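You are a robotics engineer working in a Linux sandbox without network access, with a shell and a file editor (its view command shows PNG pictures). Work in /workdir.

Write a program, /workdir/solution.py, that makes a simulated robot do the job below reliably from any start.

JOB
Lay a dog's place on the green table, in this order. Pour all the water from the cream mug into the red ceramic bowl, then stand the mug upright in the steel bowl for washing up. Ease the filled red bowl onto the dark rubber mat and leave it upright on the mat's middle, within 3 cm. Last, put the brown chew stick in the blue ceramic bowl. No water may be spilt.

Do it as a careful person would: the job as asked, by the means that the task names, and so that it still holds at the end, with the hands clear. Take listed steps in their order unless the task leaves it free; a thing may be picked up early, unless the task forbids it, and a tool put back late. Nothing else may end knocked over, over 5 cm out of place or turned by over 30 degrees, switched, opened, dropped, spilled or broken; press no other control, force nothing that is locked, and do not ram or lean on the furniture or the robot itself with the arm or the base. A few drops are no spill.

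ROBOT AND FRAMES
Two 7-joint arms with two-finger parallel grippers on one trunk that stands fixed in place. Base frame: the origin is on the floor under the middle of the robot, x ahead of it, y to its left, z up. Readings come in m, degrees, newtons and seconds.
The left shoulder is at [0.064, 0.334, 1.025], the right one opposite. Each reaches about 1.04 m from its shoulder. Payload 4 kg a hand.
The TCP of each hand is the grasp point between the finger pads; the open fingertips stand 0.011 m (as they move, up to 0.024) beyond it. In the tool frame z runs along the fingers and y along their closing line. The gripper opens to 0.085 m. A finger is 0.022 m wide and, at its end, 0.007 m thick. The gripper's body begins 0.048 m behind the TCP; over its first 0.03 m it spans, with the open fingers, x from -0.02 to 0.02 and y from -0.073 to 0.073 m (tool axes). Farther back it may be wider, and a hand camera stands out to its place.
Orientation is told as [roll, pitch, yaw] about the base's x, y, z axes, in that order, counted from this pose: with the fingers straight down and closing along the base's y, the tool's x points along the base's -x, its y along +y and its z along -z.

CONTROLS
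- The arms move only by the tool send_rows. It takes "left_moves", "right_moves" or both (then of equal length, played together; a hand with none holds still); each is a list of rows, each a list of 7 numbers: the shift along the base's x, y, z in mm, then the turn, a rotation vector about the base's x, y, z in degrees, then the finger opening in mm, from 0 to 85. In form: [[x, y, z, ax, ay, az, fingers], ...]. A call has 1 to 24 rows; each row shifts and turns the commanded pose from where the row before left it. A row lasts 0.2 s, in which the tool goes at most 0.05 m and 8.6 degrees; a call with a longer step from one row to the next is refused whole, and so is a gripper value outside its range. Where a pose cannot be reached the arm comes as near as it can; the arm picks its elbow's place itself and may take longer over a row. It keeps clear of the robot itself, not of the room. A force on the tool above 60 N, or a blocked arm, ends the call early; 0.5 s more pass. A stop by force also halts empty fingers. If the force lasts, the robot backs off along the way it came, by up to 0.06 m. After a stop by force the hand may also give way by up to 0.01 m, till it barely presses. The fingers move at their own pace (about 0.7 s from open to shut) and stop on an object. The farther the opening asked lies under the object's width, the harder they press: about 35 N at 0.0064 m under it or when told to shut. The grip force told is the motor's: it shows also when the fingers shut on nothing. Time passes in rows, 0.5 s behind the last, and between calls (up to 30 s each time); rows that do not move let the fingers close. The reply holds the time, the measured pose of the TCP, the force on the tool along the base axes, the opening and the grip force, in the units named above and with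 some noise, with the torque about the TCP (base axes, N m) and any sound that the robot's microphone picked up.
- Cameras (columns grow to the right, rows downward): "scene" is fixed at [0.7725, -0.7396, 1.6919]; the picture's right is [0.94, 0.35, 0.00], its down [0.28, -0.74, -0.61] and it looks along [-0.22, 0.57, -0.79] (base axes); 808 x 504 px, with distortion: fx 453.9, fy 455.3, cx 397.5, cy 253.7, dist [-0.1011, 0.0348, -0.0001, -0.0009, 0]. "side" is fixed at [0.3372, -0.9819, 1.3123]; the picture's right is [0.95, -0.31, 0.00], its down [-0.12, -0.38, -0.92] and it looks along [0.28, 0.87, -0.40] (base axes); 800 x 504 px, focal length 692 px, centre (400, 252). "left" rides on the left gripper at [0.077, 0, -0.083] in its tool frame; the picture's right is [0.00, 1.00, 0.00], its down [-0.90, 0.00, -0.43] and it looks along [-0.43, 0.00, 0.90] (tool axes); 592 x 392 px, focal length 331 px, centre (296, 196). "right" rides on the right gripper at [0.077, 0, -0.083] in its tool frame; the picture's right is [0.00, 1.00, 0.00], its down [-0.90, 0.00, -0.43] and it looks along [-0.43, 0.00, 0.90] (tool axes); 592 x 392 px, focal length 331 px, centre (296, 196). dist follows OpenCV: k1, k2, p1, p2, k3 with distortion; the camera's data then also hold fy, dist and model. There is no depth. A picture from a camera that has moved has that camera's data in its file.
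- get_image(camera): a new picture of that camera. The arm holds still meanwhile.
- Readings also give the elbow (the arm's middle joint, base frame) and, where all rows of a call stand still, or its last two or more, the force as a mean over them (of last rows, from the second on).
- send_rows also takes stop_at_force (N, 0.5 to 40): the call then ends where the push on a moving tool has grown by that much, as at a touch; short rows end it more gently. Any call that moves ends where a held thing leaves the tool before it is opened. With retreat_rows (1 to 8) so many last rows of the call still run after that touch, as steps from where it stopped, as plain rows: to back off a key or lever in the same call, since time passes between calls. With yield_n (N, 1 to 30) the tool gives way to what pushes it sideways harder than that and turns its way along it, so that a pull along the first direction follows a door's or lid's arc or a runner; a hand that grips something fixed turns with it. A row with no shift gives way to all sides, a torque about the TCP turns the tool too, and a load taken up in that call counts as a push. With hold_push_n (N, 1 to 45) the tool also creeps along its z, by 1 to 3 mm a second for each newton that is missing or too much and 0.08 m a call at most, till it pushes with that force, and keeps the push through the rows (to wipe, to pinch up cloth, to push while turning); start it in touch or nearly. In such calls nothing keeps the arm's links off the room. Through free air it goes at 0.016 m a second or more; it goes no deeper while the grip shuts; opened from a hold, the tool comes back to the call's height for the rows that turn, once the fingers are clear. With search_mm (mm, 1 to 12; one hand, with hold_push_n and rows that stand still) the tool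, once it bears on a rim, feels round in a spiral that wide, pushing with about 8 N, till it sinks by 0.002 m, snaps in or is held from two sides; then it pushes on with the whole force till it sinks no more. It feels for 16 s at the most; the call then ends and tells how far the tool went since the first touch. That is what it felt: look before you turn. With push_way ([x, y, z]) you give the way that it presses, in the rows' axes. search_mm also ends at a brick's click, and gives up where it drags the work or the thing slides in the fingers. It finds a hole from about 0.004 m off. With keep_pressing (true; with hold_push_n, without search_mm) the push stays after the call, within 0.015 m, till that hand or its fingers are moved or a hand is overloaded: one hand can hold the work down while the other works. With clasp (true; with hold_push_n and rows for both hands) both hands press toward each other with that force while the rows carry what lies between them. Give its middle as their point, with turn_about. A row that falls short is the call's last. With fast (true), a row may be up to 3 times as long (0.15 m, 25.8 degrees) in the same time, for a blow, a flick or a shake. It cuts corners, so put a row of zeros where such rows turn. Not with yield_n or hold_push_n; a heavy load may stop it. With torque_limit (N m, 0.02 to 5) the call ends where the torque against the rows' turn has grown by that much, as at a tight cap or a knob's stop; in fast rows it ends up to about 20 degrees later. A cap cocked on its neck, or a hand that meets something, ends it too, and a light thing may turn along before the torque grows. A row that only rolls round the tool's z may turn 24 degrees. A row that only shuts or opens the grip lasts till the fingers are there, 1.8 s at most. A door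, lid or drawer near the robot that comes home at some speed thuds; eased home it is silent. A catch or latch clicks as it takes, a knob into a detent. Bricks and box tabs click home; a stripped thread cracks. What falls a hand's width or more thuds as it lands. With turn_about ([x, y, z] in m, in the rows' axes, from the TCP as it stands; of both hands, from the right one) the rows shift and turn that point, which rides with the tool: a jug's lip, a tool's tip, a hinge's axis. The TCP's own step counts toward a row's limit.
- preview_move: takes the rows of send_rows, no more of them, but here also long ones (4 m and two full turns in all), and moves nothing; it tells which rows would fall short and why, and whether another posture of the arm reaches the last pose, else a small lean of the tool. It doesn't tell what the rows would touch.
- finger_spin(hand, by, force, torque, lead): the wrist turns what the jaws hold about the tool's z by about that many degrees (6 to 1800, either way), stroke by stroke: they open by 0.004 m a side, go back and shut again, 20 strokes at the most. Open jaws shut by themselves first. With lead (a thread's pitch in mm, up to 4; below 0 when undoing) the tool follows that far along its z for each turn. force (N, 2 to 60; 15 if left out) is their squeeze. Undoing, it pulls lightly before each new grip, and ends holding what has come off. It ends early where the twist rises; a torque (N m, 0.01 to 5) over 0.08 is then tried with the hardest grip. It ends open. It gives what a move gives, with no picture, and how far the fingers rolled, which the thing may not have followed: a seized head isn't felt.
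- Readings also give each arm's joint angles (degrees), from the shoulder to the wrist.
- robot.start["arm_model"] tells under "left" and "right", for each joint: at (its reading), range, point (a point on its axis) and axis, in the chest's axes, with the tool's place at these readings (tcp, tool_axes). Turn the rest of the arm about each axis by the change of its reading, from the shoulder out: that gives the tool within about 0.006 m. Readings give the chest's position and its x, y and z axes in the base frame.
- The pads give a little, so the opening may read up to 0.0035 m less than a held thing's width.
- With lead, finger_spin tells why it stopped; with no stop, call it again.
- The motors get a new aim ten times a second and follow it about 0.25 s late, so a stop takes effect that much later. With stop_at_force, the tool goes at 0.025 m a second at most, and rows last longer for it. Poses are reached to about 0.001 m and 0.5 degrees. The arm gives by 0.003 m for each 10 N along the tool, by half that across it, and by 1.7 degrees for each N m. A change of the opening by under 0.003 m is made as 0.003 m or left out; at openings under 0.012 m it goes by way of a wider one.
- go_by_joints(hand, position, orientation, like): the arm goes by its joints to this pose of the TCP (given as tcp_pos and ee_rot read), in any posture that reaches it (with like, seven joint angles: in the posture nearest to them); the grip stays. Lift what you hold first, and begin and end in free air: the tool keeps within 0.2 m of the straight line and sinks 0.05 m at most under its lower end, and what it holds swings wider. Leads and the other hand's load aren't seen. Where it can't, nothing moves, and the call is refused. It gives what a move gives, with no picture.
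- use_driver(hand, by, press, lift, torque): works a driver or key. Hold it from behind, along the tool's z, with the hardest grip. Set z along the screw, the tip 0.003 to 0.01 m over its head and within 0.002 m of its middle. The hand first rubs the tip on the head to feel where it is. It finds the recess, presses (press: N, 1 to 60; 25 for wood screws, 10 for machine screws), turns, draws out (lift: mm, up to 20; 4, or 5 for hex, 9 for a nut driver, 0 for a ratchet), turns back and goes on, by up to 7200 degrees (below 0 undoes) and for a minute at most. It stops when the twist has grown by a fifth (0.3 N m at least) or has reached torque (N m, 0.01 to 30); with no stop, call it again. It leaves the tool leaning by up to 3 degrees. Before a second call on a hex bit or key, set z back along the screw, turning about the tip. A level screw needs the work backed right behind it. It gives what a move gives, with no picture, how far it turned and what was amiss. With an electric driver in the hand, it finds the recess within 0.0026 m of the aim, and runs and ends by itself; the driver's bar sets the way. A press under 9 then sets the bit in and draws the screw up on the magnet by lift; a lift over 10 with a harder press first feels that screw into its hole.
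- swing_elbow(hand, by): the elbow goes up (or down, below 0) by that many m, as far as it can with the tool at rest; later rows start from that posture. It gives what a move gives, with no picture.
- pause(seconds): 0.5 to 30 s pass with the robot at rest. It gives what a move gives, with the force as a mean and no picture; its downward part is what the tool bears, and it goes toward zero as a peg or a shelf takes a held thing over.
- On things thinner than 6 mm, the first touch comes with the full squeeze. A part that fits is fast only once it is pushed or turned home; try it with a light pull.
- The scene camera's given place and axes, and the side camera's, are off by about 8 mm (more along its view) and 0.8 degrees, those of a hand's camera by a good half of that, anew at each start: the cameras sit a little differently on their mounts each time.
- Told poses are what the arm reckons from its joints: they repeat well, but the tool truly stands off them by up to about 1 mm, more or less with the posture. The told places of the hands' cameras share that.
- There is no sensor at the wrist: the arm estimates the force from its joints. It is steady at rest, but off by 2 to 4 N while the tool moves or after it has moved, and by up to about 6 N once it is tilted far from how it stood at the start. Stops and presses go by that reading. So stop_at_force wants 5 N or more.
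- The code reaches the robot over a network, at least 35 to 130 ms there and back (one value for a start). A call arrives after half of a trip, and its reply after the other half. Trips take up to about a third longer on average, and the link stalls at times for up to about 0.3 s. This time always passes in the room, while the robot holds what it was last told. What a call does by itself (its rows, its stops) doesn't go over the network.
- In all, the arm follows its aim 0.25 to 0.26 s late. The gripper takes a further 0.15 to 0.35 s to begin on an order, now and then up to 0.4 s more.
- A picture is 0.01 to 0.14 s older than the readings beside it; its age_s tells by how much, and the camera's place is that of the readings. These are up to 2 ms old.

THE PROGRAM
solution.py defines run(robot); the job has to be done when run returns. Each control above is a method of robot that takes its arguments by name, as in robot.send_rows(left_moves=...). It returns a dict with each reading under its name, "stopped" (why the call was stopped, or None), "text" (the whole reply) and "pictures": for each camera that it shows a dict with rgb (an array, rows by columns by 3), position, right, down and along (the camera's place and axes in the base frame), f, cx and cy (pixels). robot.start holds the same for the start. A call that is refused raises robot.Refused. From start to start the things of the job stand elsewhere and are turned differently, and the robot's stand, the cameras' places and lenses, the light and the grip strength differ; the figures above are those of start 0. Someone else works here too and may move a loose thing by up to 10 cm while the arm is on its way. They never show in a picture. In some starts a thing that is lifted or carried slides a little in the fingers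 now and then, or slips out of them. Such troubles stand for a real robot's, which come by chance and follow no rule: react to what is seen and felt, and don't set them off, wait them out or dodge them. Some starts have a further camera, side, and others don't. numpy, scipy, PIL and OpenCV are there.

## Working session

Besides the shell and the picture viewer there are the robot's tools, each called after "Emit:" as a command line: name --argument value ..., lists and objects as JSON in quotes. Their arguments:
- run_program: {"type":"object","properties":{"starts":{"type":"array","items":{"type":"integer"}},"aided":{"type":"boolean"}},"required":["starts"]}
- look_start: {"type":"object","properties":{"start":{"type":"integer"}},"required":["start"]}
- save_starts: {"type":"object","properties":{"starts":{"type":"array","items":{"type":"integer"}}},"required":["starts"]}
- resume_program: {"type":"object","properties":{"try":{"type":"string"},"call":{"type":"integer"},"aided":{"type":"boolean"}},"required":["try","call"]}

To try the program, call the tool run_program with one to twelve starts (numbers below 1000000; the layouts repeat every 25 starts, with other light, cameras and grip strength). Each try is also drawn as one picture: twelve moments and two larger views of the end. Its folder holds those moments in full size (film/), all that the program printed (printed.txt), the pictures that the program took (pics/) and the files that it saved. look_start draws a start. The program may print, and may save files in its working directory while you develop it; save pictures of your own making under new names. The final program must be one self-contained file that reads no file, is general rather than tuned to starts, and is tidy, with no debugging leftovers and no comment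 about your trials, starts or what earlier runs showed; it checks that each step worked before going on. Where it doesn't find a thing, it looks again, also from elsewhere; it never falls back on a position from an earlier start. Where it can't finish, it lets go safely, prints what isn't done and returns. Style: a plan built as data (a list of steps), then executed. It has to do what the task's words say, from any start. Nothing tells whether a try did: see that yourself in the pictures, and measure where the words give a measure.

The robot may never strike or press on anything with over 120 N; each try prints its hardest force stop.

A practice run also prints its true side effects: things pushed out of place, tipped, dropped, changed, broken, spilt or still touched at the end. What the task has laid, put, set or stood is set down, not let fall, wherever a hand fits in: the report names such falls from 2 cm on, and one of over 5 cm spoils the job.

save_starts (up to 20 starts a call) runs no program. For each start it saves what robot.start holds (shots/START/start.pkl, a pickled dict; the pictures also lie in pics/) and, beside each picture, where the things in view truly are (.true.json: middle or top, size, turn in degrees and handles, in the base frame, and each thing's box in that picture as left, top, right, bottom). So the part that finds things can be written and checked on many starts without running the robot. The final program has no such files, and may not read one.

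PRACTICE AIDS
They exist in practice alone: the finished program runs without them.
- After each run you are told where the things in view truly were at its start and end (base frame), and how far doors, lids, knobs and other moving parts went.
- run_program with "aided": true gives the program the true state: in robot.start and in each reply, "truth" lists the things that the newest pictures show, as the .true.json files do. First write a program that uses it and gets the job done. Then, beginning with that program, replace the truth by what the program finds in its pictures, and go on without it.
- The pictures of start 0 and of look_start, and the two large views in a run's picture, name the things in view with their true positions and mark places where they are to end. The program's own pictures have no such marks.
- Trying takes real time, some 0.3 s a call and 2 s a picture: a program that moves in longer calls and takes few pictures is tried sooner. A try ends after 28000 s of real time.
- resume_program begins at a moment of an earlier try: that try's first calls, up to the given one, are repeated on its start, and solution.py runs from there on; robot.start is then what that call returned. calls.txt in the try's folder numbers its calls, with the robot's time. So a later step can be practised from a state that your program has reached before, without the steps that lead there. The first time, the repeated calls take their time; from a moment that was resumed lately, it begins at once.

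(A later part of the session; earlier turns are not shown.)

```bash
cd /workdir && sed -n 1,400p dev/p3_job.py
```

```text
# ---------------------------------------------------------------- the robot

class Rig:
    """The robot's controls, in terms of poses."""
    ROW_TIME = 0.2

    def __init__(self, robot):
        self.robot, self.state = robot, dict(robot.start)
        self.arms = {hand: Arm(robot.start, hand) for hand in HANDS}
        self.asked = dict.fromkeys(HANDS, OPEN)

    def call(self, control, **arguments):
        try:
            reply = getattr(self.robot, control)(**arguments)
        except self.robot.Refused as refusal:
            raise Setback(f"{control} was refused: {refusal}") from refusal
        self.state.update(reply)
        return reply

    def pose(self, hand):
        pose = shift(*self.state[f"{hand}_tcp_pos"])
        pose[:3, :3] = Rotation.from_euler("xyz", self.state[f"{hand}_ee_rot"], degrees=True).as_matrix()
        return pose @ turn("y", 180)

    def joints(self, hand):
        return np.radians(self.state[f"{hand}_joint angles"])

    def width(self, hand):
        return self.state[f"{hand}_opening"]

    def balls(self, hand):
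        """Balls round the arm and its hand, as they stand."""
        _, points, _ = self.arms[hand].frames(self.joints(hand)[None])
        balls = hand_balls(self.width(hand))
        links = np.r_[link_points(points)[0], [[*points[0, 0, :2], z] for z in (0.8, 0.9)]]
        return np.r_[np.c_[carry_points(self.pose(hand), balls[:, :3]), balls[:, 3]], at_height(links, 0.06)]

    def send(self, hand, rows, touch=None):
        arguments = {f"{hand}_moves": at_height(rows, self.asked[hand] * 1000).tolist()}
        if touch:
            arguments["stop_at_force"] = touch
        return self.call("send_rows", **arguments)["stopped"]

    def move(self, hand, poses, speed=0.2, turn_speed=35.0, touch=None):
        """Go through the poses, starting and stopping softly. With touch (N), tell whether a touch ended it."""
        path = Path([self.pose(hand), *poses])
        durations = path.durations(speed * self.ROW_TIME, turn_speed * self.ROW_TIME)
        calls = int(np.ceil(durations.sum() / 21))
        share = durations.sum() / calls
        count = int(np.ceil(share)) + 3
        pace = np.minimum(4, np.minimum(np.arange(1, count + 1), np.arange(count, 0, -1)))
        for call in range(calls):
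            goals = path.at((call + np.cumsum(pace) / pace.sum()) * share, durations)
            rows = Path([self.pose(hand), *goals])
            stopped = self.send(hand, np.c_[rows.shifts * 1000, np.degrees(rows.turns)], touch)
            if stopped and touch:
                return True
            if stopped:
                raise Setback(stopped)
            if differ(self.pose(hand), goals[-1], 0.008, 3.0):
                raise Setback(f"the {hand} hand fell short of its goal")
        return False

    def grip(self, hand, opening):
        if opening != self.asked[hand]:
            self.asked[hand] = opening
            self.send(hand, np.zeros((1, 6)))

    def repose(self, hand, pose, joints):
        """Go by the joints to a pose in free air, in the given posture; tell whether there was a way."""
        if np.abs(joints - self.joints(hand)).max() < 0.05:
            return True
        angles = Rotation.from_matrix((pose @ turn("y", 180))[:3, :3]).as_euler("xyz", degrees=True)
        try:
            reply = self.call("go_by_joints", hand=hand, position=pose[:3, 3].tolist(), orientation=angles.tolist(),
                              like=np.degrees(joints).tolist())
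        except Setback:
            return False
        if reply["stopped"]:
            raise Setback(reply["stopped"])
        return True


# ---------------------------------------------------------------- handling things

@dataclass(frozen=True)
class Handling:
    """How a thing is taken and carried."""
    opening: float      # of the fingers on their way to the thing
    grip: float         # the opening asked for in the grip
    widths: tuple       # the least and the most that the opening reads in a good grip
    slack: tuple        # the slide and the tilt in the fingers that call for a new grip
    speed: float
    turn_speed: float
    balls: np.ndarray


HANDLING = {
    "mug": Handling(OPEN, 0.0, (0.072, 0.083), (0.012, 18.0), 0.09, 22.0,
                    at_height(np.r_[ring(0.034, 0.005, 12), ring(0.034, 0.089, 12)], 0.005)),
    "red bowl": Handling(0.030, 0.0, (0.002, 0.012), (0.009, 12.0), 0.05, 12.0,
                         at_height(np.r_[ring(0.070, 0.040, 24), ring(0.047, 0.005, 16)], 0.005)),
    # The stick is brittle, so the fingers do not shut on it with their full force.
    "stick": Handling(0.032, 0.011, (0.0125, 0.024), (0.020, 25.0), 0.12, 30.0,
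                      np.array([(x, 0, 0.008, 0.008) for x in np.linspace(-0.052, 0.052, 7)])),
}
STANDOFF = 0.10         # from a grasp back along the fingers
JUST_CLEAR = 0.012      # height of a thing that is carried low
OVER_BOWLS = 0.063      # height of a thing that is carried over the bowls
GUARD_FORCE, TOUCH_FORCE = 8.0, 6.0
LEG_TIME = 3.0          # seconds of carrying between two looks at the load


@dataclass
class Hold:
    """A thing in a hand, with the tool's pose in the thing's frame: as it was taken, and now."""
    name: str
    hand: str
    first_grasp: np.ndarray
    grasp: np.ndarray

    @property
    def spoilt(self):
        """Whether the thing has slid or tipped too far in the fingers. A turn about its own axis does no harm."""
        slide, tilt = HANDLING[self.name].slack
        before, now = ((np.hypot(*grasp[:2, 3]), grasp[2, 3]) for grasp in (self.first_grasp, self.grasp))
        return distance(before, now) > slide or tilt_of(self.first_grasp @ np.linalg.inv(self.grasp)) > tilt


def other(hand):
    return HANDS[1 - HANDS.index(hand)]


def choose(courses, purpose):
    if not courses:
        raise Setback(f"no way was found to {purpose}")
    return best(courses, 1)[0]


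def level(pose, height):
    """The upright pose over the same spot, at a height above the table."""
    return standing(pose[:2, 3], height, yaw_of(pose))


class Job:
    """What is known of the robot and the table, and the motions that all steps share."""

    def __init__(self, robot):
        self.rig, self.eyes = Rig(robot), Eyes(robot.start)
        self.hold = None
        self.surveyed = self.poured = False
        self.set_down, self.tried = set(), []
        self.eyes.see_table([self.view(camera, picture) for camera, picture in robot.start["pictures"].items()])

    # Looking

    def view(self, camera, picture):
        view = self.eyes.view(camera, picture)
        for hand in HANDS:
            view.hide(self.rig.balls(hand))
        return view

    def look(self, camera):
        return self.view(camera, self.rig.call("get_image", camera=camera)["pictures"][camera])

    def watch(self, name, planned, view):
        """Tell whether the view, or else a fixed camera, shows a thing; it must be near its planned pose."""
        for camera in (None, *self.eyes.fixed_cameras):
            view = self.look(camera) if camera else view
            if self.hold:
                view.clear = view.without(carry_points(self.held_pose(), SHAPES[self.hold.name].hull(0.004)))
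            if self.eyes.follow(name, view):
                if differ(planned, self.eyes.pose(name), 0.010, 10.0):
                    raise Moved(f"the {name} has been moved")
                return True
        return False

    def survey(self, lookouts):
        """Look down on the table from each hand's lookouts; return the names of the things that were not found."""
        views = [self.look(camera) for camera in self.eyes.fixed_cameras]
        for hand, spots in lookouts.items():
            for ahead, aside, yaw in spots:
                if self.go_near(hand, standing(self.eyes.table.mean(axis=0) + [ahead, aside], 0.39, yaw) @ leaning(25)):
                    views.append(self.look(hand))
            self.park(hand)
        return self.eyes.survey(views)

    # Rehearsing

    def room(self, hand, ignored=None):
        tubes = []
        for name in sorted(set(self.eyes.places) - {ignored, "mat", self.hold and self.hold.name}):
            pose = self.eyes.pose(name)
            if name == "stick":
                parts = [(x, -1.0, 0.011) for x in np.linspace(-0.052, 0.052, 7)]
            elif name == "mug":
                parts = [(0.0, -1.0, MUG.radius), (HANDLE_REACH - 0.012, -1.0, 0.014)]
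            else:
                parts = [(0.0, VESSELS[name].radius - 0.018, VESSELS[name].radius)]
            tubes += [(*(pose @ [x, 0, 0, 1])[:2], inner, outer, pose[2, 3] + SHAPES[name].height)
                      for x, inner, outer in parts]
        mast = [(0.0, 0.0, z, 0.06) for z in np.arange(0.8, 1.8, 0.1)]
        return Room(self.eyes.table, self.eyes.clutter, tubes, np.r_[mast, self.rig.balls(other(hand))])

    def here(self, hand):
        grasp = self.hold.grasp if self.hold else np.eye(4)
        return [Course(self.rig.arms[hand], self.rig.joints(hand), self.rig.pose(hand), grasp)]

    def ways_up(self, course):
        """Ways from a low pose to the free air, away from the wall, where the arm may change its posture."""
        x, _, z = course.pose[:3, 3]
        back = min(0.0, self.eyes.table[1, 0] - 0.30 - x)
        for height, outward in product((1.09, 1.16), (0.0, 0.08)):
            away = course.pose[:2, 3] - course.arm.shoulder[:2]
            aside = outward * away / np.linalg.norm(away) if back == 0 else (back, 0.0)
            rise = max(height - z, 0.0)
            poses = [raised(course.pose, min(rise, 0.06)), shift(*aside, rise) @ course.pose]
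            yield poses, outward / 4, {"way up": poses}

    def ways_to_take(self, hand, name, grasps):
        """Rehearse coming down to each (grasp, cost) of a thing in each posture. What was tried before costs more."""
        arm, thing = self.rig.arms[hand], self.eyes.pose(name)
        tried = [pose for *what, pose in self.tried if what == [name, hand]]
        grasps = [(grasp, cost + 0.15 * sum(not differ(thing @ grasp, pose, 0.2, 15.0) for pose in tried))
                  for grasp, cost in grasps if distance((thing @ grasp @ WRIST)[:3], arm.shoulder) < 0.73]
        grasps = sorted(grasps, key=lambda option: option[1])[:60]
        entries = [thing @ grasp @ shift(z=-STANDOFF) for grasp, _ in grasps]
        courses = [Course(arm, joints, entry, grasp, cost=cost, choices={"entry": (entry, joints)})
                   for (grasp, cost), entry, postures in zip(grasps, entries, arm.postures(entries) if entries else [])
                   for joints in postures]
        entered = {}
        for course in sorted(extend(courses, self.room(hand), hand_balls(OPEN), self.ways_up), key=lambda c: c.ease - c.cost):
            entry, joints = course["entry"]
            entered[joints.tobytes()] = replace(course, pose=entry, joints=joints,
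                                                choices={**course.choices, "posture": course.joints})
        return extend(list(entered.values()), self.room(hand, name), hand_balls(HANDLING[name].opening),
                      lambda course: [([thing @ course.grasp], 0.0, {})])

    def carry(self, courses, name, options):
        """Rehearse each (poses of the thing, cost, choices) of options(course) with the thing in the hand."""
        def tool_options(course):
            return [([pose @ course.grasp for pose in poses], cost, choices) for poses, cost, choices in options(course)]

        handling = HANDLING[name]
        return courses and extend(courses, self.room(courses[0].arm.hand, name), hand_balls(np.mean(handling.widths)),
                                  tool_options, handling.balls)

    def leave(self, courses, name, lift):
        """Rehearse lowering the thing until it rests `lift` above the table, and drawing back from it."""
        def options(course):
            goal = level(course.thing, lift) @ course.grasp
            return [([goal, goal @ shift(z=-STANDOFF)], 0.0, {})]

        return courses and extend(best(courses, 60), self.room(courses[0].arm.hand, name),
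                                  hand_balls(HANDLING[name].opening), options)

    # Moving the empty hands

    def go_near(self, hand, pose):
        """Go to a pose in free air, or as near as the arm comes without stretching; tell whether there was a way."""
        arm = self.rig.arms[hand]
        *away, above = (pose @ WRIST)[:3] - arm.shoulder
        excess = max(0.0, 1 - np.sqrt(0.70 ** 2 - above ** 2) / np.hypot(*away))
        pose = shift(*(-excess * np.array(away))) @ pose
        joints = np.radians([[0, 15, 0, 80, 0, 70, 0]])
        for _ in range(30):
            joints, _ = arm.step(joints, pose[None])
        return self.rig.repose(hand, pose, joints[0])

    def park(self, hand):
        """Rise into the free air and wait at the hand's own side."""
        x, _, z = self.rig.pose(hand)[:3, 3]
        if z < 1.08 or x > self.eyes.table[1, 0] - 0.28:
            here = self.here(hand)
            ways = best(extend(here, self.room(hand), hand_balls(self.rig.width(hand)), self.ways_up), 1)
            self.rig.move(hand, ways[0]["way up"] if ways else next(self.ways_up(here[0]))[0], 0.15)
        self.go_near(hand, shift(0.30, 1.55 * self.rig.arms[hand].shoulder[1], 1.22) @ leaning(10))
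        self.rig.grip(hand, OPEN)

    def clear_hands(self):
        """Put down what is held and take both hands out of the way."""
        if self.hold:
            self.put_down()
        for hand in sorted(HANDS, key=lambda hand: self.rig.pose(hand)[2, 3]):
            self.park(hand)

    # Taking, carrying and setting down

    def take(self, name, grasps, onward):
        """Take a thing, unless it is held, with the hand, grasp and posture that suit onward(courses) best."""
        if self.hold:
            return
        courses = [course for hand in HANDS for course in onward(best(self.ways_to_take(hand, name, grasps), 40))]
        for course in best(courses, 8):
            if self.rig.repose(course.arm.hand, course["way up"][-1], course["posture"]):
                break
        else:
            raise Setback(f"no way was found to take the {name} to where it belongs")
        rig, hand, handling, planned = self.rig, course.arm.hand, HANDLING[name], self.eyes.pose(name)
        self.set_down.discard(name)
        self.tried.append((name, hand, planned @ course.grasp))
        rig.move(hand, [course["way up"][0], course["entry"][0]])
        try:
            rig.grip(hand, handling.opening)
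            self.watch(name, planned, self.look(hand))
            for standoff in (0.065, 0.04, 0.02, 0.0):
                if rig.move(hand, [self.eyes.pose(name) @ course.grasp @ shift(z=-standoff)], 0.04, touch=GUARD_FORCE):
                    raise Setback(f"the hand touched something on its way to the {name}")
                if not self.watch(name, planned, self.look(hand)) and not self.eyes.lift(name, planned[:2, 3]):
                    raise Setback(f"no camera shows the {name} before the hand")
            rig.grip(hand, handling.grip)
            if not handling.widths[0] < rig.width(hand) < handling.widths[1]:
                rig.grip(hand, handling.opening)
                raise Setback(f"the fingers missed the {name}")
        except Setback:
            rig.move(hand, [course["entry"][0]], 0.06)
            raise
        grasp = np.linalg.inv(self.eyes.pose(name)) @ rig.pose(hand)
        self.hold = Hold(name, hand, grasp, grasp)
        self.eyes.forget(name)
        self.bring([raised(self.held_pose(), JUST_CLEAR)], speed=0.015)

    def held_pose(self):
        return self.rig.pose(self.hold.hand) @ np.linalg.inv(self.hold.grasp)

    def still_held(self):
        return self.rig.width(self.hold.hand) > HANDLING[self.hold.name].widths[0]

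    def look_at_load(self):
        """See that the thing is still in the fingers, and how it lies in them."""
        hold = self.hold
        if not self.still_held():
            raise Setback(f"the {hold.name} has slipped out of the fingers")
        view = self.look(hold.hand)
        clear = view.clear
        if hold.name == "mug":
            view.clear = view.without(carry_points(self.eyes.pose("steel bowl"), SHAPES["steel bowl"].hull(0.004)))
        fits = (fit_grasp(view, SHAPES[hold.name], self.rig.pose(hold.hand), hold.grasp, reach) for reach in (0.005, 0.018))
        grasp = next((fit for fit in fits if fit is not None), hold.grasp)
        if differ(grasp, hold.grasp, 0.003, 3.0):
            hold.grasp = grasp
        view.clear = clear
        return view

    def bring(self, poses, target=None, speed=None, turn_speed=None):
        """Carry the held thing through the poses, with a look at it after each leg.

        On the way to a target, the grip has to stay good and the target in its place; tell whether it was last seen.
        """
        hold, handling = self.hold, HANDLING[self.hold.name]
        pace = speed or handling.speed, turn_speed or handling.turn_speed
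        planned = target and self.eyes.pose(target)
        path = Path([self.held_pose(), *poses])
        durations = path.durations(*pace)
        seen = False
        for times in np.linspace(0, durations.sum(), 16 * int(np.ceil(durations.sum() / LEG_TIME)) + 1)[1:].reshape(-1, 16):
            self.rig.move(hold.hand, path.at(times, durations) @ hold.grasp, *pace)
            view = self.look_at_load()
            if target and hold.spoilt:
                raise Setback(f"the {hold.name} is sliding out of the fingers")
            seen = target and self.watch(target, planned, view)
        return seen

    def travel(self, route, target=None):
        """Carry the held thing from stop to stop; tell at which of them the target was seen."""
        return [self.bring([stop], target) for index, stop in enumerate(route, 1)
                if index == len(route) or differ(self.held_pose(), stop, 0.004, 4.0)]

    def lower(self, lift):
        """Lower the held thing until it bears on something; tell whether it then rests `lift` above the table."""
        hold, goal = self.hold, level(self.held_pose(), lift)
        stops = [(raised(goal, 0.010), 0.025)] * bool(self.held_pose()[2, 3] > goal[2, 3] + 0.015)
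        for pose, speed in (*stops, (raised(goal, -0.004), 0.008)):
            if self.rig.move(hold.hand, [pose @ hold.grasp], speed, 10.0, TOUCH_FORCE):
                break
        if not self.still_held():
            raise Setback(f"the {hold.name} has slipped out of the fingers")
        if self.held_pose()[2, 3] < goal[2, 3] + 0.015:
            self.set_down.add(hold.name)
        return hold.name in self.set_down

    def let_go(self):
        """Open the fingers and draw back along them."""
        hold, pose = self.hold, self.held_pose()
        self.eyes.places[hold.name] = np.r_[pose[:2, 3], yaw_of(pose)]
        self.hold, self.surveyed = None, False
        self.rig.grip(hold.hand, HANDLING[hold.name].opening)
        self.rig.move(hold.hand, [self.rig.pose(hold.hand) @ shift(z=-STANDOFF)], 0.06)

    def set_home(self):
        """Set the held thing down on the support that it is over."""
        if not self.lower(HOMES[self.hold.name].lift):
            raise Setback(f"the {self.hold.name} met something on its way down")
        self.let_go()

    def way_to_free_spot(self):
        """The route of the held thing to a free spot nearby; it is empty if the thing is over one, or none is reached."""
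        hold, start = self.hold, self.held_pose()
```

```bash
cd /workdir && sed -n 401,900p dev/p3_job.py
```

```text
        room, spots = self.room(hold.hand), grid(start[:2, 3] - 0.24, start[:2, 3] + 0.25, 0.03).reshape(-1, 2)
        gaps = room.free_floor(spots) - HANDLE_REACH

        def options(_):
            for (spot, gap), height in product(zip(spots[gaps > 0], gaps[gaps > 0]), (JUST_CLEAR, OVER_BOWLS)):
                route = [level(start, height), standing(spot, height, yaw_of(start))]
                cost = 3 * distance(spot, start[:2, 3]) + 8 * max(0.04 - gap, 0) + 3 * abs(TABLE_Z + height - start[2, 3])
                yield route, cost, {"route": route}

        if room.free_floor(start[:2, 3]) > HANDLE_REACH + 0.005:
            return []
        courses = best(self.leave(self.carry(self.here(hold.hand), hold.name, options), hold.name, 0.0), 1)
        return courses[0]["route"] if courses else []

    def put_down(self):
        """Set the held thing down where it can be taken anew."""
        if self.still_held():
            self.travel(self.way_to_free_spot())
            self.lower(0.0)
        self.let_go()


# ---------------------------------------------------------------- the steps

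# Rounds of lookouts (ahead, aside, yaw), counted from the table's middle. Differing yaws show how a camera is mounted.
LOOKOUTS = ({"right": ((-0.04, -0.22, -25), (-0.04, -0.16, 45)), "left": ((-0.04, 0.05, 25), (-0.04, -0.08, -45))},
            {"right": ((-0.14, -0.02, 0), (0.0, -0.32, 0)), "left": ((-0.12, -0.20, -20), (0.0, 0.0, 0))},
            {"right": ((-0.16, -0.36, -30), (-0.05, 0.0, 60)), "left": ((-0.05, 0.25, 0), (-0.16, 0.10, -60))})


def survey_table(job):
    job.clear_hands()
    for lookouts in LOOKOUTS:
        if not (missing := job.survey(lookouts)):
            job.surveyed = True
            return
    raise Impossible("nowhere to be seen: " + ", ".join(missing))


def miss_from_home(job, name, points=((0.0, 0.0, 0.0),)):
    """How far points of a thing that has been set down lie from the middle of its support."""
    support = HOMES[name].support
    if name not in job.set_down or not {name, support} <= job.eyes.places.keys():
        return np.inf
    return max(distance(point[:2], job.eyes.places[support][:2]) for point in carry_points(job.eyes.pose(name), points))


# The mug

DRY_TILTS, LAST_TILT = (0, 28, 54), 112
POUR_RATE = 20.0        # degrees a second; the mug tips in one sweep, since a trickle runs back along its wall


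def mug_grasps():
    """Round the mug's body from aslant above, with the handle ahead of the hand or under it."""
    return [(turn("z", side + off) @ shift(z=0.073) @ leaning(45), abs(off) / 500)
            for side, off in product((0, 180), range(-42, 43, 12))]


def pour_poses(bowl, lip, yaw, swing, tilts):
    """Poses of the mug as it tips over its lip, which stays near the bowl's middle.

    lip is counted from the handle. The mug may swing round as it tips, so that the wrist mainly rolls.
    """
    poses = []
    for tilt in tilts:
        way = yaw + lip + swing * tilt
        height = OVER_BOWLS + max(MUG.height * np.cos(np.radians(tilt)), 0.014)
        poses.append(standing(bowl[:2] - 0.016 * heading(way), height, way) @ turn("y", tilt)
                     @ shift(-MUG.radius, 0, -MUG.height) @ turn("z", -lip))
    return poses


def ways_to_pour(job, courses):
    bowl, tilts = job.eyes.places["red bowl"], np.linspace(0, LAST_TILT, 11)

    def options(course):
        start, facing = course.thing, bearing(course.grasp[:2, 2])
        for side, turned, swing in product((-1, 1), range(-140, 141, 20), (0.0, 0.7)):
            pour = (facing + 50 * side, yaw_of(start) + turned, swing * side)
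            if abs(wrap(pour[0])) > 55:
                yield [level(start, OVER_BOWLS), *pour_poses(bowl, *pour, tilts)], abs(turned) / 700, {"pour": pour}

    def back(course):
        return [(pour_poses(bowl, *course["pour"], tilts[::-1]), 0.0, {})]

    return job.carry(best(job.carry(courses, "mug", options), 40), "mug", back)


def ways_to_steel_bowl(job, courses):
    """The mug stops short of the bowl, which it then hides, and stands a little off its middle to make room for the handle."""
    def options(course):
        start = course.thing
        for turned in range(-150, 151, 15):
            yaw = yaw_of(start) + turned
            over = standing(job.eyes.places["steel bowl"][:2] - 0.005 * heading(yaw), OVER_BOWLS, yaw)
            short = shift(*(-0.07 * heading(bearing((over @ course.grasp)[:2, 2])))) @ over
            route = [level(start, OVER_BOWLS), short, over]
            yield route, abs(turned) / 900, {"route": route}

    return job.leave(job.carry(courses, "mug", options), "mug", HOMES["mug"].lift)


def pour_water(job):
    def onward(courses):
        return ways_to_steel_bowl(job, ways_to_pour(job, courses))

    def poses(first, last):
        return pour_poses(bowl, *pour, np.linspace(first, last, 2 + int(abs(last - first) / 5)))

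    job.take("mug", mug_grasps(), onward)
    courses = ways_to_pour(job, job.here(job.hold.hand))
    pour = choose(ways_to_steel_bowl(job, courses) or courses, "pour with this grasp")["pour"]
    bowl = job.eyes.places["red bowl"].copy()
    seen = job.travel([level(job.held_pose(), OVER_BOWLS), poses(0, 0)[0]], "red bowl")[-1:]
    try:
        seen += [job.bring(poses(first, last), "red bowl") for first, last in zip(DRY_TILTS, DRY_TILTS[1:])]
        if not any(seen):
            raise Setback("no camera shows the red bowl under the mug")
        job.rig.move(job.hold.hand, np.array(poses(DRY_TILTS[-1], LAST_TILT)) @ job.hold.grasp,
                     turn_speed=POUR_RATE * np.hypot(1, pour[2]))
        job.rig.call("pause", seconds=2.5)
    finally:
        if job.still_held():
            job.bring(poses(tilt_of(job.held_pose()), 0), speed=0.15, turn_speed=30.0)
    job.poured = not mug_shows_water(job.look_at_load(), job.held_pose())


def stand_mug(job):
    job.take("mug", mug_grasps(), lambda courses: ways_to_steel_bowl(job, courses))
    course = choose(ways_to_steel_bowl(job, job.here(job.hold.hand)), "reach the steel bowl with this grasp")
    if not any(job.travel(course["route"], "steel bowl")[-2:]):
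        raise Setback("no camera shows the steel bowl before the mug")
    job.set_home()


# The red bowl

def bowl_grasps():
    """A pinch of the rim, leaning like the bowl's wall."""
    return [(turn("z", way) @ shift(-0.0725, 0, 0.046) @ leaning(16.5) @ turn("z", side), 0.0)
            for way, side in product(range(0, 360, 20), (-90, 90))]


def ways_to_mat(job, courses):
    """The bowl goes just clear of the table, round what is in its way, and over it only if it has to."""
    mat = job.eyes.places["mat"][:2]

    def options(course):
        start, yaw = course.thing[:2, 3], yaw_of(course.thing)
        across = heading(bearing(mat - start) + 90)
        for bend, height, turned in product((0, -0.05, 0.05, -0.1, 0.1), (JUST_CLEAR, OVER_BOWLS), (0, -30, 30)):
            route = [standing(start, height, yaw), standing((start + mat) / 2 + bend * across, height, yaw + turned / 2),
                     standing(mat, height, yaw + turned)]
            yield route, 2 * abs(bend) + 12 * (height - JUST_CLEAR) + abs(turned) / 400, {"route": route}

    return job.leave(job.carry(courses, "red bowl", options), "red bowl", HOMES["red bowl"].lift)


def ease_bowl(job):
    job.take("red bowl", bowl_grasps(), lambda courses: ways_to_mat(job, courses))
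    course = choose(ways_to_mat(job, job.here(job.hold.hand)), "reach the mat with this grasp")
    job.travel(course["route"], "mat")
    job.set_home()


# The stick

STICK_ENDS = [(side * STICK_SIZE[0] / 2, 0.0, 0.0) for side in (-1, 1)]


def stick_grasps():
    """Across the stick, with the finger tips just above the table; a lean along the stick is preferred to a roll."""
    tips = np.array([(x, side * (width / 2 + 0.005), reach) for x, side in product((-0.009, 0.009), (-1, 1))
                     for width, reach in ((HANDLING["stick"].opening, 0.022), (STICK_SIZE[1], 0.0235))])
    grasps = []
    for way, along, lean, roll in product((0, 180), (0, -0.02), (0, 15, 30, 42, 54), range(-32, 33, 8)):
        grasp = turn("z", way) @ shift(along, 0, STICK_SIZE[2] / 2) @ turn("x", roll) @ leaning(lean)
        back = (0.002 - carry_points(grasp, tips)[:, 2].min()) / -grasp[2, 2]
        grasps.append((grasp @ shift(z=-back), abs(roll) / 40 + lean / 400 + abs(along) * 3))
    return grasps


def ways_to_blue_bowl(job, courses):
    def options(course):
        for turned in range(-120, 121, 15):
            route = [level(course.thing, OVER_BOWLS),
                     standing(job.eyes.places["blue bowl"], OVER_BOWLS, yaw_of(course.thing) + turned)]
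            yield route, abs(turned) / 900, {"route": route}

    return job.leave(job.carry(courses, "stick", options), "stick", HOMES["stick"].lift)


def put_stick(job):
    job.take("stick", stick_grasps(), lambda courses: ways_to_blue_bowl(job, courses))
    course = choose(ways_to_blue_bowl(job, job.here(job.hold.hand)), "reach the blue bowl with this grasp")
    if not job.travel(course["route"], "blue bowl")[-1]:
        raise Setback("no camera shows the blue bowl under the stick")
    job.set_home()


# ---------------------------------------------------------------- the plan

@dataclass(frozen=True)
class Step:
    """An action, the check that it has worked, and how often it may be tried."""
    name: str
    action: Callable[[Job], None]
    done: Callable[[Job], bool]
    tries: int = 7


PLAN = [
    Step("look over the table with the hands clear", survey_table, lambda job: job.surveyed, tries=35),
    Step("pour the water into the red bowl", pour_water, lambda job: job.poured),
    Step("stand the mug in the steel bowl", stand_mug, lambda job: miss_from_home(job, "mug") < 0.022),
    Step("ease the red bowl onto the mat", ease_bowl, lambda job: miss_from_home(job, "red bowl") < 0.018),
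    Step("put the stick in the blue bowl", put_stick, lambda job: miss_from_home(job, "stick", STICK_ENDS) < BOWL.radius),
]


def execute(plan, job):
    """Keep doing the first step whose check fails. Letting go of a thing, or a setback, calls for a new look."""
    tries = Counter()
    while step := next((step for step in plan if not step.done(job)), None):
        tries[step] += 1
        if tries[step] > step.tries:
            raise Impossible(f"tried {step.tries} times to {step.name}")
        print(step.name)
        try:
            step.action(job)
        except Setback as setback:
            print(f"  setback: {setback}")
            if not (job.hold and isinstance(setback, Moved)):
                job.surveyed = False


def let_go_safely(job):
    for _ in range(3):
        try:
            return job.clear_hands()
        except Setback as setback:
            print(f"  setback: {setback}")


def run(robot):
    job = Job(robot)
    try:
        execute(PLAN, job)
        print("the dog's place is laid")
    except Impossible as reason:
        let_go_safely(job)
        print(f"giving up: {reason}")
        print("not done: " + "; ".join(step.name for step in PLAN[1:] if not step.done(job)))
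```

Emit:
run_program --starts '[4,28,29,31,32,33,34,35,36,38]' --aided true

```text
start 4: the program ran to its end; ended at 326 s after 147 calls; force stops 0; side effects: none; picture: runs/018_start4/film.png
truly, at the start (base frame, m): mug middle [0.428, -0.062, 0.847], turned -90.0 degrees; dog bowl middle [0.591, -0.041, 0.822], turned -1.0 degrees; dog bowl middle [0.73, 0.186, 0.824], turned 180.0 degrees; counter mat middle [0.51, 0.166, 0.801], turned -90.0 degrees; chew stick middle [0.799, -0.157, 0.807], turned -102.0 degrees; dog bowl middle [0.8, 0.016, 0.822], turned 180.0 degrees; coat mask pail handle middle [0.579, 0.361, 0.937], turned to 42.3 degrees (shut -100.0, open 100.0); coat mask pail middle [0.565, 0.396, 0.856], turned -158.0 degrees
truly, at the end (base frame, m): mug middle [0.734, 0.171, 0.851], turned -76.0 degrees; dog bowl middle [0.509, 0.164, 0.824], turned -3.0 degrees; dog bowl middle [0.73, 0.186, 0.824], turned 180.0 degrees; counter mat middle [0.51, 0.166, 0.801], turned -90.0 degrees; chew stick middle [0.8, 0.017, 0.824], turned -131.0 degrees; dog bowl middle [0.8, 0.016, 0.822], turned 180.0 degrees; coat mask pail handle middle [0.579, 0.361, 0.937], turned to 42.3 degrees (shut -100.0, open 100.0); bath front flap middle [0.328, -0.641, 0.801], turned to -0.0 degrees (shut 0.0, open 88.0)
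truly, parts that move: coat mask pail handle turns from -100 (shut) to 100 (open) degrees: 42.3 at the start, 42.3 to 42.3 on the way, 42.3 at the end; bath front flap turns from 0 (shut) to 88 (open) degrees: -0 at the start, -0 to -0 on the way, -0 at the end; coat balm pail handle turns from -100 (shut) to 100 (open) degrees: 100 at the start, 100 to 100 on the way, 100 at the end
[0] look  [14] pour  [43]   slide mug 2.1 mm 3.3 deg
[43] stand [55] look  [69] ease  [93] look  [108] put t [132] look  [147] the d real 580 s, cpu 24 s, 288 MB

start 28: the program ran to its end; ended at 305 s after 144 calls; force stops 0; side effects: none; picture: runs/018_start28/film.png
truly, at the start (base frame, m): mug middle [0.482, -0.279, 0.847], turned 21.0 degrees; dog bowl middle [0.67, -0.201, 0.822], turned -180.0 degrees; dog bowl middle [0.821, 0.044, 0.824], turned 5.0 degrees; counter mat middle [0.56, 0.029, 0.801], turned -90.0 degrees; chew stick middle [0.876, -0.269, 0.807], turned 2.0 degrees; dog bowl middle [0.857, -0.144, 0.822], turned -174.0 degrees; coat mask pail handle middle [0.629, 0.224, 0.937], turned to 42.3 degrees (shut -100.0, open 100.0); coat mask pail middle [0.615, 0.259, 0.856], turned -158.0 degrees; bath front flap middle [0.378, -0.591, 0.801], turned to -0.0 degrees (shut 0.0, open 88.0)
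truly, at the end (base frame, m): mug middle [0.834, 0.048, 0.851], turned 21.0 degrees; dog bowl middle [0.561, 0.029, 0.824], turned -175.0 degrees; dog bowl middle [0.821, 0.044, 0.824], turned 5.0 degrees; counter mat middle [0.56, 0.029, 0.801], turned -90.0 degrees; chew stick middle [0.858, -0.144, 0.824], turned 2.0 degrees; dog bowl middle [0.859, -0.144, 0.822], turned -175.0 degrees; bath front flap middle [0.378, -0.591, 0.801], turned to -0.0 degrees (shut 0.0, open 88.0)
truly, parts that move: coat mask pail handle turns from -100 (shut) to 100 (open) degrees: 42.3 at the start, 42.3 to 42.3 on the way, 42.3 at the end; bath front flap turns from 0 (shut) to 88 (open) degrees: -0 at the start, -0 to -0 on the way, -0 at the end; coat balm pail handle turns from -100 (shut) to 100 (open) degrees: 100 at the start, 100 to 100 on the way, 100 at the end
[0] look  [14] pour  [43] stand [52] look  [66] ease  [81]   slide red bowl 6.4 mm 1.0 deg
[91] look  [106] put t [125]   slide stick 3.3 mm 1.7 deg
[129] look  [144] the d real 523 s, cpu 22 s, 299 MB

start 29: the program ran to its end; ended at 309 s after 149 calls; force stops 0; side effects: none; picture: runs/018_start29/film.png
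truly, at the start (base frame, m): mug middle [0.428, -0.062, 0.847], turned -90.0 degrees; dog bowl middle [0.591, -0.041, 0.822], turned -1.0 degrees; dog bowl middle [0.73, 0.186, 0.824], turned 180.0 degrees; counter mat middle [0.51, 0.166, 0.801], turned -90.0 degrees; chew stick middle [0.799, -0.157, 0.807], turned -102.0 degrees; dog bowl middle [0.8, 0.016, 0.822], turned 180.0 degrees; coat mask pail handle middle [0.579, 0.361, 0.937], turned to 42.3 degrees (shut -100.0, open 100.0); coat mask pail middle [0.565, 0.396, 0.856], turned -158.0 degrees; folding grooming table middle [0.648, 0.186, 0.4], turned 180.0 degrees
truly, at the end (base frame, m): mug middle [0.731, 0.168, 0.851], turned -81.0 degrees; dog bowl middle [0.512, 0.165, 0.824], turned 0.0 degrees; dog bowl middle [0.73, 0.186, 0.824], turned 180.0 degrees; counter mat middle [0.51, 0.166, 0.801], turned -90.0 degrees; chew stick middle [0.801, 0.016, 0.824], turned -132.0 degrees; dog bowl middle [0.8, 0.016, 0.822], turned 180.0 degrees; coat mask pail handle middle [0.579, 0.361, 0.937], turned to 42.3 degrees (shut -100.0, open 100.0); bath front flap middle [0.328, -0.641, 0.801], turned to -0.0 degrees (shut 0.0, open 88.0)
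truly, parts that move: coat mask pail handle turns from -100 (shut) to 100 (open) degrees: 42.3 at the start, 42.3 to 42.3 on the way, 42.3 at the end; bath front flap turns from 0 (shut) to 88 (open) degrees: -0 at the start, -0 to -0 on the way, -0 at the end; coat balm pail handle turns from -100 (shut) to 100 (open) degrees: 100 at the start, 100 to 100 on the way, 100 at the end
[0] look  [14] pour  [28]   slide mug 4.0 mm 0.1 deg
[45] stand [57] look  [71] ease  [86]   slide red bowl 3.9 mm 0.8 deg
[95] look  [110] put t [134] look  [149] the d real 564 s, cpu 28 s, 279 MB

start 31: the program ran to its end; ended at 390 s after 179 calls; force stops 0; side effects: none; picture: runs/018_start31/film.png
truly, at the start (base frame, m): mug middle [0.5, -0.267, 0.847], turned 150.0 degrees; dog bowl middle [0.67, -0.176, 0.822], turned 180.0 degrees; dog bowl middle [0.78, 0.074, 0.824], turned 180.0 degrees; counter mat middle [0.56, 0.054, 0.801], turned -90.0 degrees; chew stick middle [0.9, -0.276, 0.807], turned -140.0 degrees; dog bowl middle [0.888, -0.134, 0.822], turned 96.0 degrees; coat mask pail handle middle [0.629, 0.249, 0.937], turned to 42.3 degrees (shut -100.0, open 100.0); coat mask pail middle [0.615, 0.284, 0.856], turned -158.0 degrees; folding grooming table middle [0.698, 0.074, 0.4], turned 180.0 degrees; bath front flap middle [0.378, -0.541, 0.801], turned to -0.0 degrees (shut 0.0, open 88.0)
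truly, at the end (base frame, m): mug middle [0.771, 0.079, 0.851], turned 148.0 degrees; dog bowl middle [0.559, 0.055, 0.824], turned -175.0 degrees; dog bowl middle [0.78, 0.074, 0.824], turned 180.0 degrees; counter mat middle [0.56, 0.054, 0.801], turned -90.0 degrees; chew stick middle [0.89, -0.132, 0.824], turned -139.0 degrees; dog bowl middle [0.889, -0.132, 0.822], turned 96.0 degrees; bath front flap middle [0.378, -0.541, 0.801], turned to -0.0 degrees (shut 0.0, open 88.0)
truly, parts that move: coat mask pail handle turns from -100 (shut) to 100 (open) degrees: 42.3 at the start, 42.3 to 42.3 on the way, 42.3 at the end; bath front flap turns from 0 (shut) to 88 (open) degrees: -0 at the start, -0 to -0 on the way, -0 at the end; coat balm pail handle turns from -100 (shut) to 100 (open) degrees: 100 at the start, 100 to 100 on the way, 100 at the end
[0] look  [14] pour  [28]   slide mug 12.8 mm 0.9 deg
[30]   setback: the mug is sliding out of the fingers
[30] look  [48] pour  [78] stand [89] look  [103] ease  [118]   slide red bowl 3.5 mm 0.8 deg
[123]   slide red bowl 5.5 mm 2.6 deg
[126] look  [141] put t [164] look  [179] the d real 653 s, cpu 32 s, 296 MB

start 32: the program ran to its end; ended at 385 s after 188 calls; force stops 0; side effects: counter mat was pushed out of place; pail clay was pushed out of place; picture: runs/018_start32/film.png
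truly, at the start (base frame, m): mug middle [0.441, -0.283, 0.847], turned 15.0 degrees; dog bowl middle [0.62, -0.186, 0.822], turned 180.0 degrees; dog bowl middle [0.702, 0.062, 0.824], turned -94.0 degrees; counter mat middle [0.51, 0.044, 0.801], turned -90.0 degrees; chew stick middle [0.82, -0.254, 0.807], turned -167.0 degrees; dog bowl middle [0.862, -0.127, 0.822], turned 8.0 degrees; coat mask pail handle middle [0.579, 0.239, 0.937], turned to 42.3 degrees (shut -100.0, open 100.0)
truly, at the end (base frame, m): mug middle [0.717, 0.065, 0.851], turned 24.0 degrees; dog bowl middle [0.412, 0.217, 0.824], turned 172.0 degrees; dog bowl middle [0.702, 0.062, 0.824], turned -94.0 degrees; counter mat middle [0.416, 0.213, 0.8], turned -75.0 degrees; chew stick middle [0.862, -0.128, 0.824], turned -167.0 degrees; dog bowl middle [0.862, -0.127, 0.822], turned 8.0 degrees; coat mask pail handle middle [0.546, 0.335, 0.936], turned to 42.6 degrees (shut -100.0, open 100.0); bath front flap middle [0.328, -0.591, 0.801], turned to -0.0 degrees (shut 0.0, open 88.0)
truly, parts that move: coat mask pail handle turns from -100 (shut) to 100 (open) degrees: 42.3 at the start, 42.3 to 42.6 on the way, 42.6 at the end; bath front flap turns from 0 (shut) to 88 (open) degrees: -0 at the start, -0 to -0 on the way, -0 at the end; coat balm pail handle turns from -100 (shut) to 100 (open) degrees: 100 at the start, 100 to 100 on the way, 100 at the end
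[0] look  [14] pour  [43] stand [52] look  [66] ease  [81]   slide red bowl 8.3 mm 1.4 deg
[83]   slide red bowl 4.9 mm 3.6 deg
[84]   setback: the mat has been moved
[84] ease  [86]   slide red bowl 6.2 mm 2.3 deg
[95] look  [110] ease  [127]   slide red bowl 4.8 mm 1.6 deg
[135] look  [150] put t [173] look  [188] the d real 761 s, cpu 32 s, 280 MB

start 33: the program ran to its end; ended at 401 s after 201 calls; force stops 0; side effects: pail clay was pushed out of place; counter mat was pushed out of place; picture: runs/018_start33/film.png
truly, at the start (base frame, m): mug middle [0.381, -0.231, 0.847], turned -135.0 degrees; dog bowl middle [0.542, -0.11, 0.822], turned 180.0 degrees; dog bowl middle [0.652, 0.14, 0.824], turned 180.0 degrees; counter mat middle [0.432, 0.12, 0.801], turned -90.0 degrees; chew stick middle [0.684, -0.217, 0.807], turned 126.0 degrees; dog bowl middle [0.773, -0.028, 0.822], turned 90.0 degrees; coat mask pail handle middle [0.501, 0.315, 0.937], turned to 42.3 degrees (shut -100.0, open 100.0); coat mask pail middle [0.487, 0.35, 0.856], turned -158.0 degrees; folding grooming table middle [0.57, 0.14, 0.4], turned 180.0 degrees; coat balm pail handle middle [0.793, 0.304, 0.904], turned to 100.0 degrees (shut -100.0, open 100.0)
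truly, at the end (base frame, m): mug middle [0.669, 0.131, 0.851], turned -27.0 degrees; dog bowl middle [0.321, 0.282, 0.824], turned -175.0 degrees; dog bowl middle [0.652, 0.14, 0.824], turned 180.0 degrees; counter mat middle [0.324, 0.279, 0.771], turned -73.0 degrees; chew stick middle [0.772, -0.028, 0.825], turned 141.0 degrees; dog bowl middle [0.773, -0.028, 0.822], turned 90.0 degrees; coat mask pail handle middle [0.469, 0.394, 0.937], turned to 42.4 degrees (shut -100.0, open 100.0); coat mask pail middle [0.477, 0.431, 0.856], turned 168.0 degrees; bath front flap middle [0.378, -0.591, 0.801], turned to -0.0 degrees (shut 0.0, open 88.0)
truly, parts that move: coat mask pail handle turns from -100 (shut) to 100 (open) degrees: 42.3 at the start, 42.3 to 42.4 on the way, 42.4 at the end; coat balm pail handle turns from -100 (shut) to 100 (open) degrees: 100 at the start, 100 to 100 on the way, 100 at the end; bath front flap turns from 0 (shut) to 88 (open) degrees: -0 at the start, -0 to -0 on the way, -0 at the end
[0] look  [14] pour  [33]   slide mug 2.5 mm 3.8 deg
[44] stand [53] look  [67] ease  [82]   slide red bowl 3.1 mm 2.1 deg
[84]   slide red bowl 11.6 mm 3.7 deg
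[88]   slide red bowl 6.9 mm 4.0 deg
[88]   setback: the red bowl is sliding out of the fingers
[88] look  [120] ease  [146] look  [162] put t [186] look  [201] the d real 746 s, cpu 38 s, 283 MB

start 34: the program ran to its end; ended at 320 s after 146 calls; force stops 0; side effects: none; picture: runs/018_start34/film.png
truly, at the start (base frame, m): mug middle [0.458, -0.092, 0.847], turned 148.0 degrees; dog bowl middle [0.62, -0.061, 0.822], turned -180.0 degrees; dog bowl middle [0.73, 0.189, 0.824], turned -180.0 degrees; counter mat middle [0.51, 0.169, 0.801], turned -90.0 degrees; chew stick middle [0.819, -0.149, 0.807], turned 16.0 degrees; dog bowl middle [0.8, 0.019, 0.822], turned -180.0 degrees; coat mask pail handle middle [0.579, 0.364, 0.937], turned to 42.3 degrees (shut -100.0, open 100.0)
truly, at the end (base frame, m): mug middle [0.727, 0.194, 0.851], turned 143.0 degrees; dog bowl middle [0.511, 0.166, 0.824], turned 175.0 degrees; dog bowl middle [0.73, 0.189, 0.824], turned 180.0 degrees; counter mat middle [0.51, 0.169, 0.801], turned -90.0 degrees; chew stick middle [0.799, 0.02, 0.824], turned 16.0 degrees; dog bowl middle [0.8, 0.019, 0.822], turned -180.0 degrees; bath front flap middle [0.328, -0.591, 0.801], turned to -0.0 degrees (shut 0.0, open 88.0); coat mask pail handle middle [0.579, 0.364, 0.937], turned to 42.3 degrees (shut -100.0, open 100.0)
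truly, parts that move: coat mask pail handle turns from -100 (shut) to 100 (open) degrees: 42.3 at the start, 42.3 to 42.3 on the way, 42.3 at the end; bath front flap turns from 0 (shut) to 88 (open) degrees: -0 at the start, -0 to -0 on the way, -0 at the end; coat balm pail handle turns from -100 (shut) to 100 (open) degrees: 100 at the start, 100 to 100 on the way, 100 at the end
[0] look  [14] pour  [30]   slide mug 1.7 mm 3.8 deg
[44] stand [55] look  [69] ease  [84]   slide red bowl 3.2 mm 0.9 deg
[93] look  [108] put t [131] look  [146] the d real 548 s, cpu 26 s, 295 MB

start 35: the program ran to its end; ended at 306 s after 144 calls; force stops 0; side effects: none; picture: runs/018_start35/film.png
truly, at the start (base frame, m): mug middle [0.459, -0.113, 0.847], turned -177.0 degrees; dog bowl middle [0.636, -0.037, 0.822], turned 169.0 degrees; dog bowl middle [0.73, 0.203, 0.824], turned 180.0 degrees; counter mat middle [0.51, 0.183, 0.801], turned -90.0 degrees; chew stick middle [0.83, -0.135, 0.807], turned 112.0 degrees; dog bowl middle [0.862, 0.022, 0.822], turned 91.0 degrees; coat mask pail handle middle [0.579, 0.378, 0.937], turned to 42.3 degrees (shut -100.0, open 100.0)
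truly, at the end (base frame, m): mug middle [0.719, 0.202, 0.851], turned -177.0 degrees; dog bowl middle [0.511, 0.183, 0.824], turned 169.0 degrees; dog bowl middle [0.73, 0.203, 0.824], turned 180.0 degrees; counter mat middle [0.51, 0.183, 0.801], turned -90.0 degrees; chew stick middle [0.862, 0.022, 0.824], turned 155.0 degrees; dog bowl middle [0.862, 0.022, 0.822], turned 91.0 degrees; coat mask pail handle middle [0.579, 0.378, 0.937], turned to 42.3 degrees (shut -100.0, open 100.0); bath front flap middle [0.328, -0.591, 0.801], turned to -0.0 degrees (shut 0.0, open 88.0)
truly, parts that move: coat mask pail handle turns from -100 (shut) to 100 (open) degrees: 42.3 at the start, 42.3 to 42.3 on the way, 42.3 at the end; bath front flap turns from 0 (shut) to 88 (open) degrees: -0 at the start, -0 to -0 on the way, -0 at the end; coat balm pail handle turns from -100 (shut) to 100 (open) degrees: 100 at the start, 100 to 100 on the way, 100 at the end
[0] look  [14] pour  [43] stand [52] look  [66] ease  [86]   slide red bowl 3.0 mm 1.1 deg
[90] look  [105] put t [129] look  [144] the d real 533 s, cpu 25 s, 295 MB

start 36: the program ran to its end; ended at 402 s after 190 calls; force stops 0; side effects: none; picture: runs/018_start36/film.png
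truly, at the start (base frame, m): mug middle [0.426, -0.039, 0.847], turned 0.0 degrees; dog bowl middle [0.597, -0.163, 0.822], turned -84.0 degrees; dog bowl middle [0.73, 0.16, 0.824], turned 180.0 degrees; counter mat middle [0.51, 0.14, 0.801], turned -90.0 degrees; chew stick middle [0.752, -0.194, 0.807], turned -115.0 degrees; dog bowl middle [0.779, -0.018, 0.822], turned -174.0 degrees; coat mask pail handle middle [0.579, 0.335, 0.937], turned to 42.3 degrees (shut -100.0, open 100.0); coat mask pail middle [0.565, 0.37, 0.856], turned -158.0 degrees; folding grooming table middle [0.648, 0.16, 0.4], turned 180.0 degrees
truly, at the end (base frame, m): mug middle [0.744, 0.15, 0.851], turned -37.0 degrees; dog bowl middle [0.512, 0.141, 0.824], turned -86.0 degrees; dog bowl middle [0.73, 0.16, 0.824], turned 180.0 degrees; counter mat middle [0.51, 0.14, 0.801], turned -90.0 degrees; chew stick middle [0.779, -0.018, 0.824], turned -143.0 degrees; dog bowl middle [0.779, -0.018, 0.822], turned -174.0 degrees; bath front flap middle [0.328, -0.641, 0.801], turned to -0.0 degrees (shut 0.0, open 88.0); coat mask pail handle middle [0.579, 0.335, 0.937], turned to 42.3 degrees (shut -100.0, open 100.0)
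truly, parts that move: coat mask pail handle turns from -100 (shut) to 100 (open) degrees: 42.3 at the start, 42.3 to 42.3 on the way, 42.3 at the end; bath front flap turns from 0 (shut) to 88 (open) degrees: -0 at the start, -0 to -0 on the way, -0 at the end; coat balm pail handle turns from -100 (shut) to 100 (open) degrees: 100 at the start, 100 to 100 on the way, 100 at the end
[0] look  [14] pour  [42]   slide mug 3.1 mm 0.2 deg
[43] stand [54] look  [68] ease  [83]   slide red bowl 4.3 mm 1.2 deg
[97] look  [112] put t [129]   slide stick 2.0 mm 4.2 deg
[131]   setback: the right hand fell short of its goal
[131] look  [152] put t [175] look  [190] the d real 642 s, cpu 31 s, 287 MB

start 38: the program ran to its end; ended at 307 s after 143 calls; force stops 0; side effects: none; picture: runs/018_start38/film.png
truly, at the start (base frame, m): mug middle [0.423, -0.12, 0.847], turned 176.0 degrees; dog bowl middle [0.578, -0.16, 0.822], turned 180.0 degrees; dog bowl middle [0.703, 0.083, 0.824], turned 74.0 degrees; counter mat middle [0.468, 0.07, 0.801], turned -90.0 degrees; chew stick middle [0.786, -0.283, 0.807], turned 71.0 degrees; dog bowl middle [0.743, -0.107, 0.822], turned -1.0 degrees; coat mask pail handle middle [0.537, 0.265, 0.937], turned to 42.3 degrees (shut -100.0, open 100.0); coat mask pail middle [0.523, 0.3, 0.856], turned -158.0 degrees
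truly, at the end (base frame, m): mug middle [0.69, 0.084, 0.851], turned 176.0 degrees; dog bowl middle [0.47, 0.068, 0.824], turned -175.0 degrees; dog bowl middle [0.703, 0.083, 0.824], turned 74.0 degrees; counter mat middle [0.468, 0.07, 0.801], turned -90.0 degrees; chew stick middle [0.747, -0.108, 0.824], turned 72.0 degrees; dog bowl middle [0.743, -0.107, 0.822], turned -1.0 degrees; bath front flap middle [0.378, -0.641, 0.801], turned to -0.0 degrees (shut 0.0, open 88.0); coat mask pail handle middle [0.537, 0.265, 0.937], turned to 42.3 degrees (shut -100.0, open 100.0)
truly, parts that move: coat mask pail handle turns from -100 (shut) to 100 (open) degrees: 42.3 at the start, 42.3 to 42.3 on the way, 42.3 at the end; bath front flap turns from 0 (shut) to 88 (open) degrees: -0 at the start, -0 to -0 on the way, -0 at the end; coat balm pail handle turns from -100 (shut) to 100 (open) degrees: 100 at the start, 100 to 100 on the way, 100 at the end
[0] look  [14] pour  [43] stand [52] look  [66] ease  [81]   slide red bowl 3.5 mm 0.8 deg
[86]   slide red bowl 5.9 mm 1.0 deg
[89] look  [104] put t [119]   slide stick 3.5 mm 3.2 deg
[128] look  [143] the d real 534 s, cpu 24 s, 290 MB
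```

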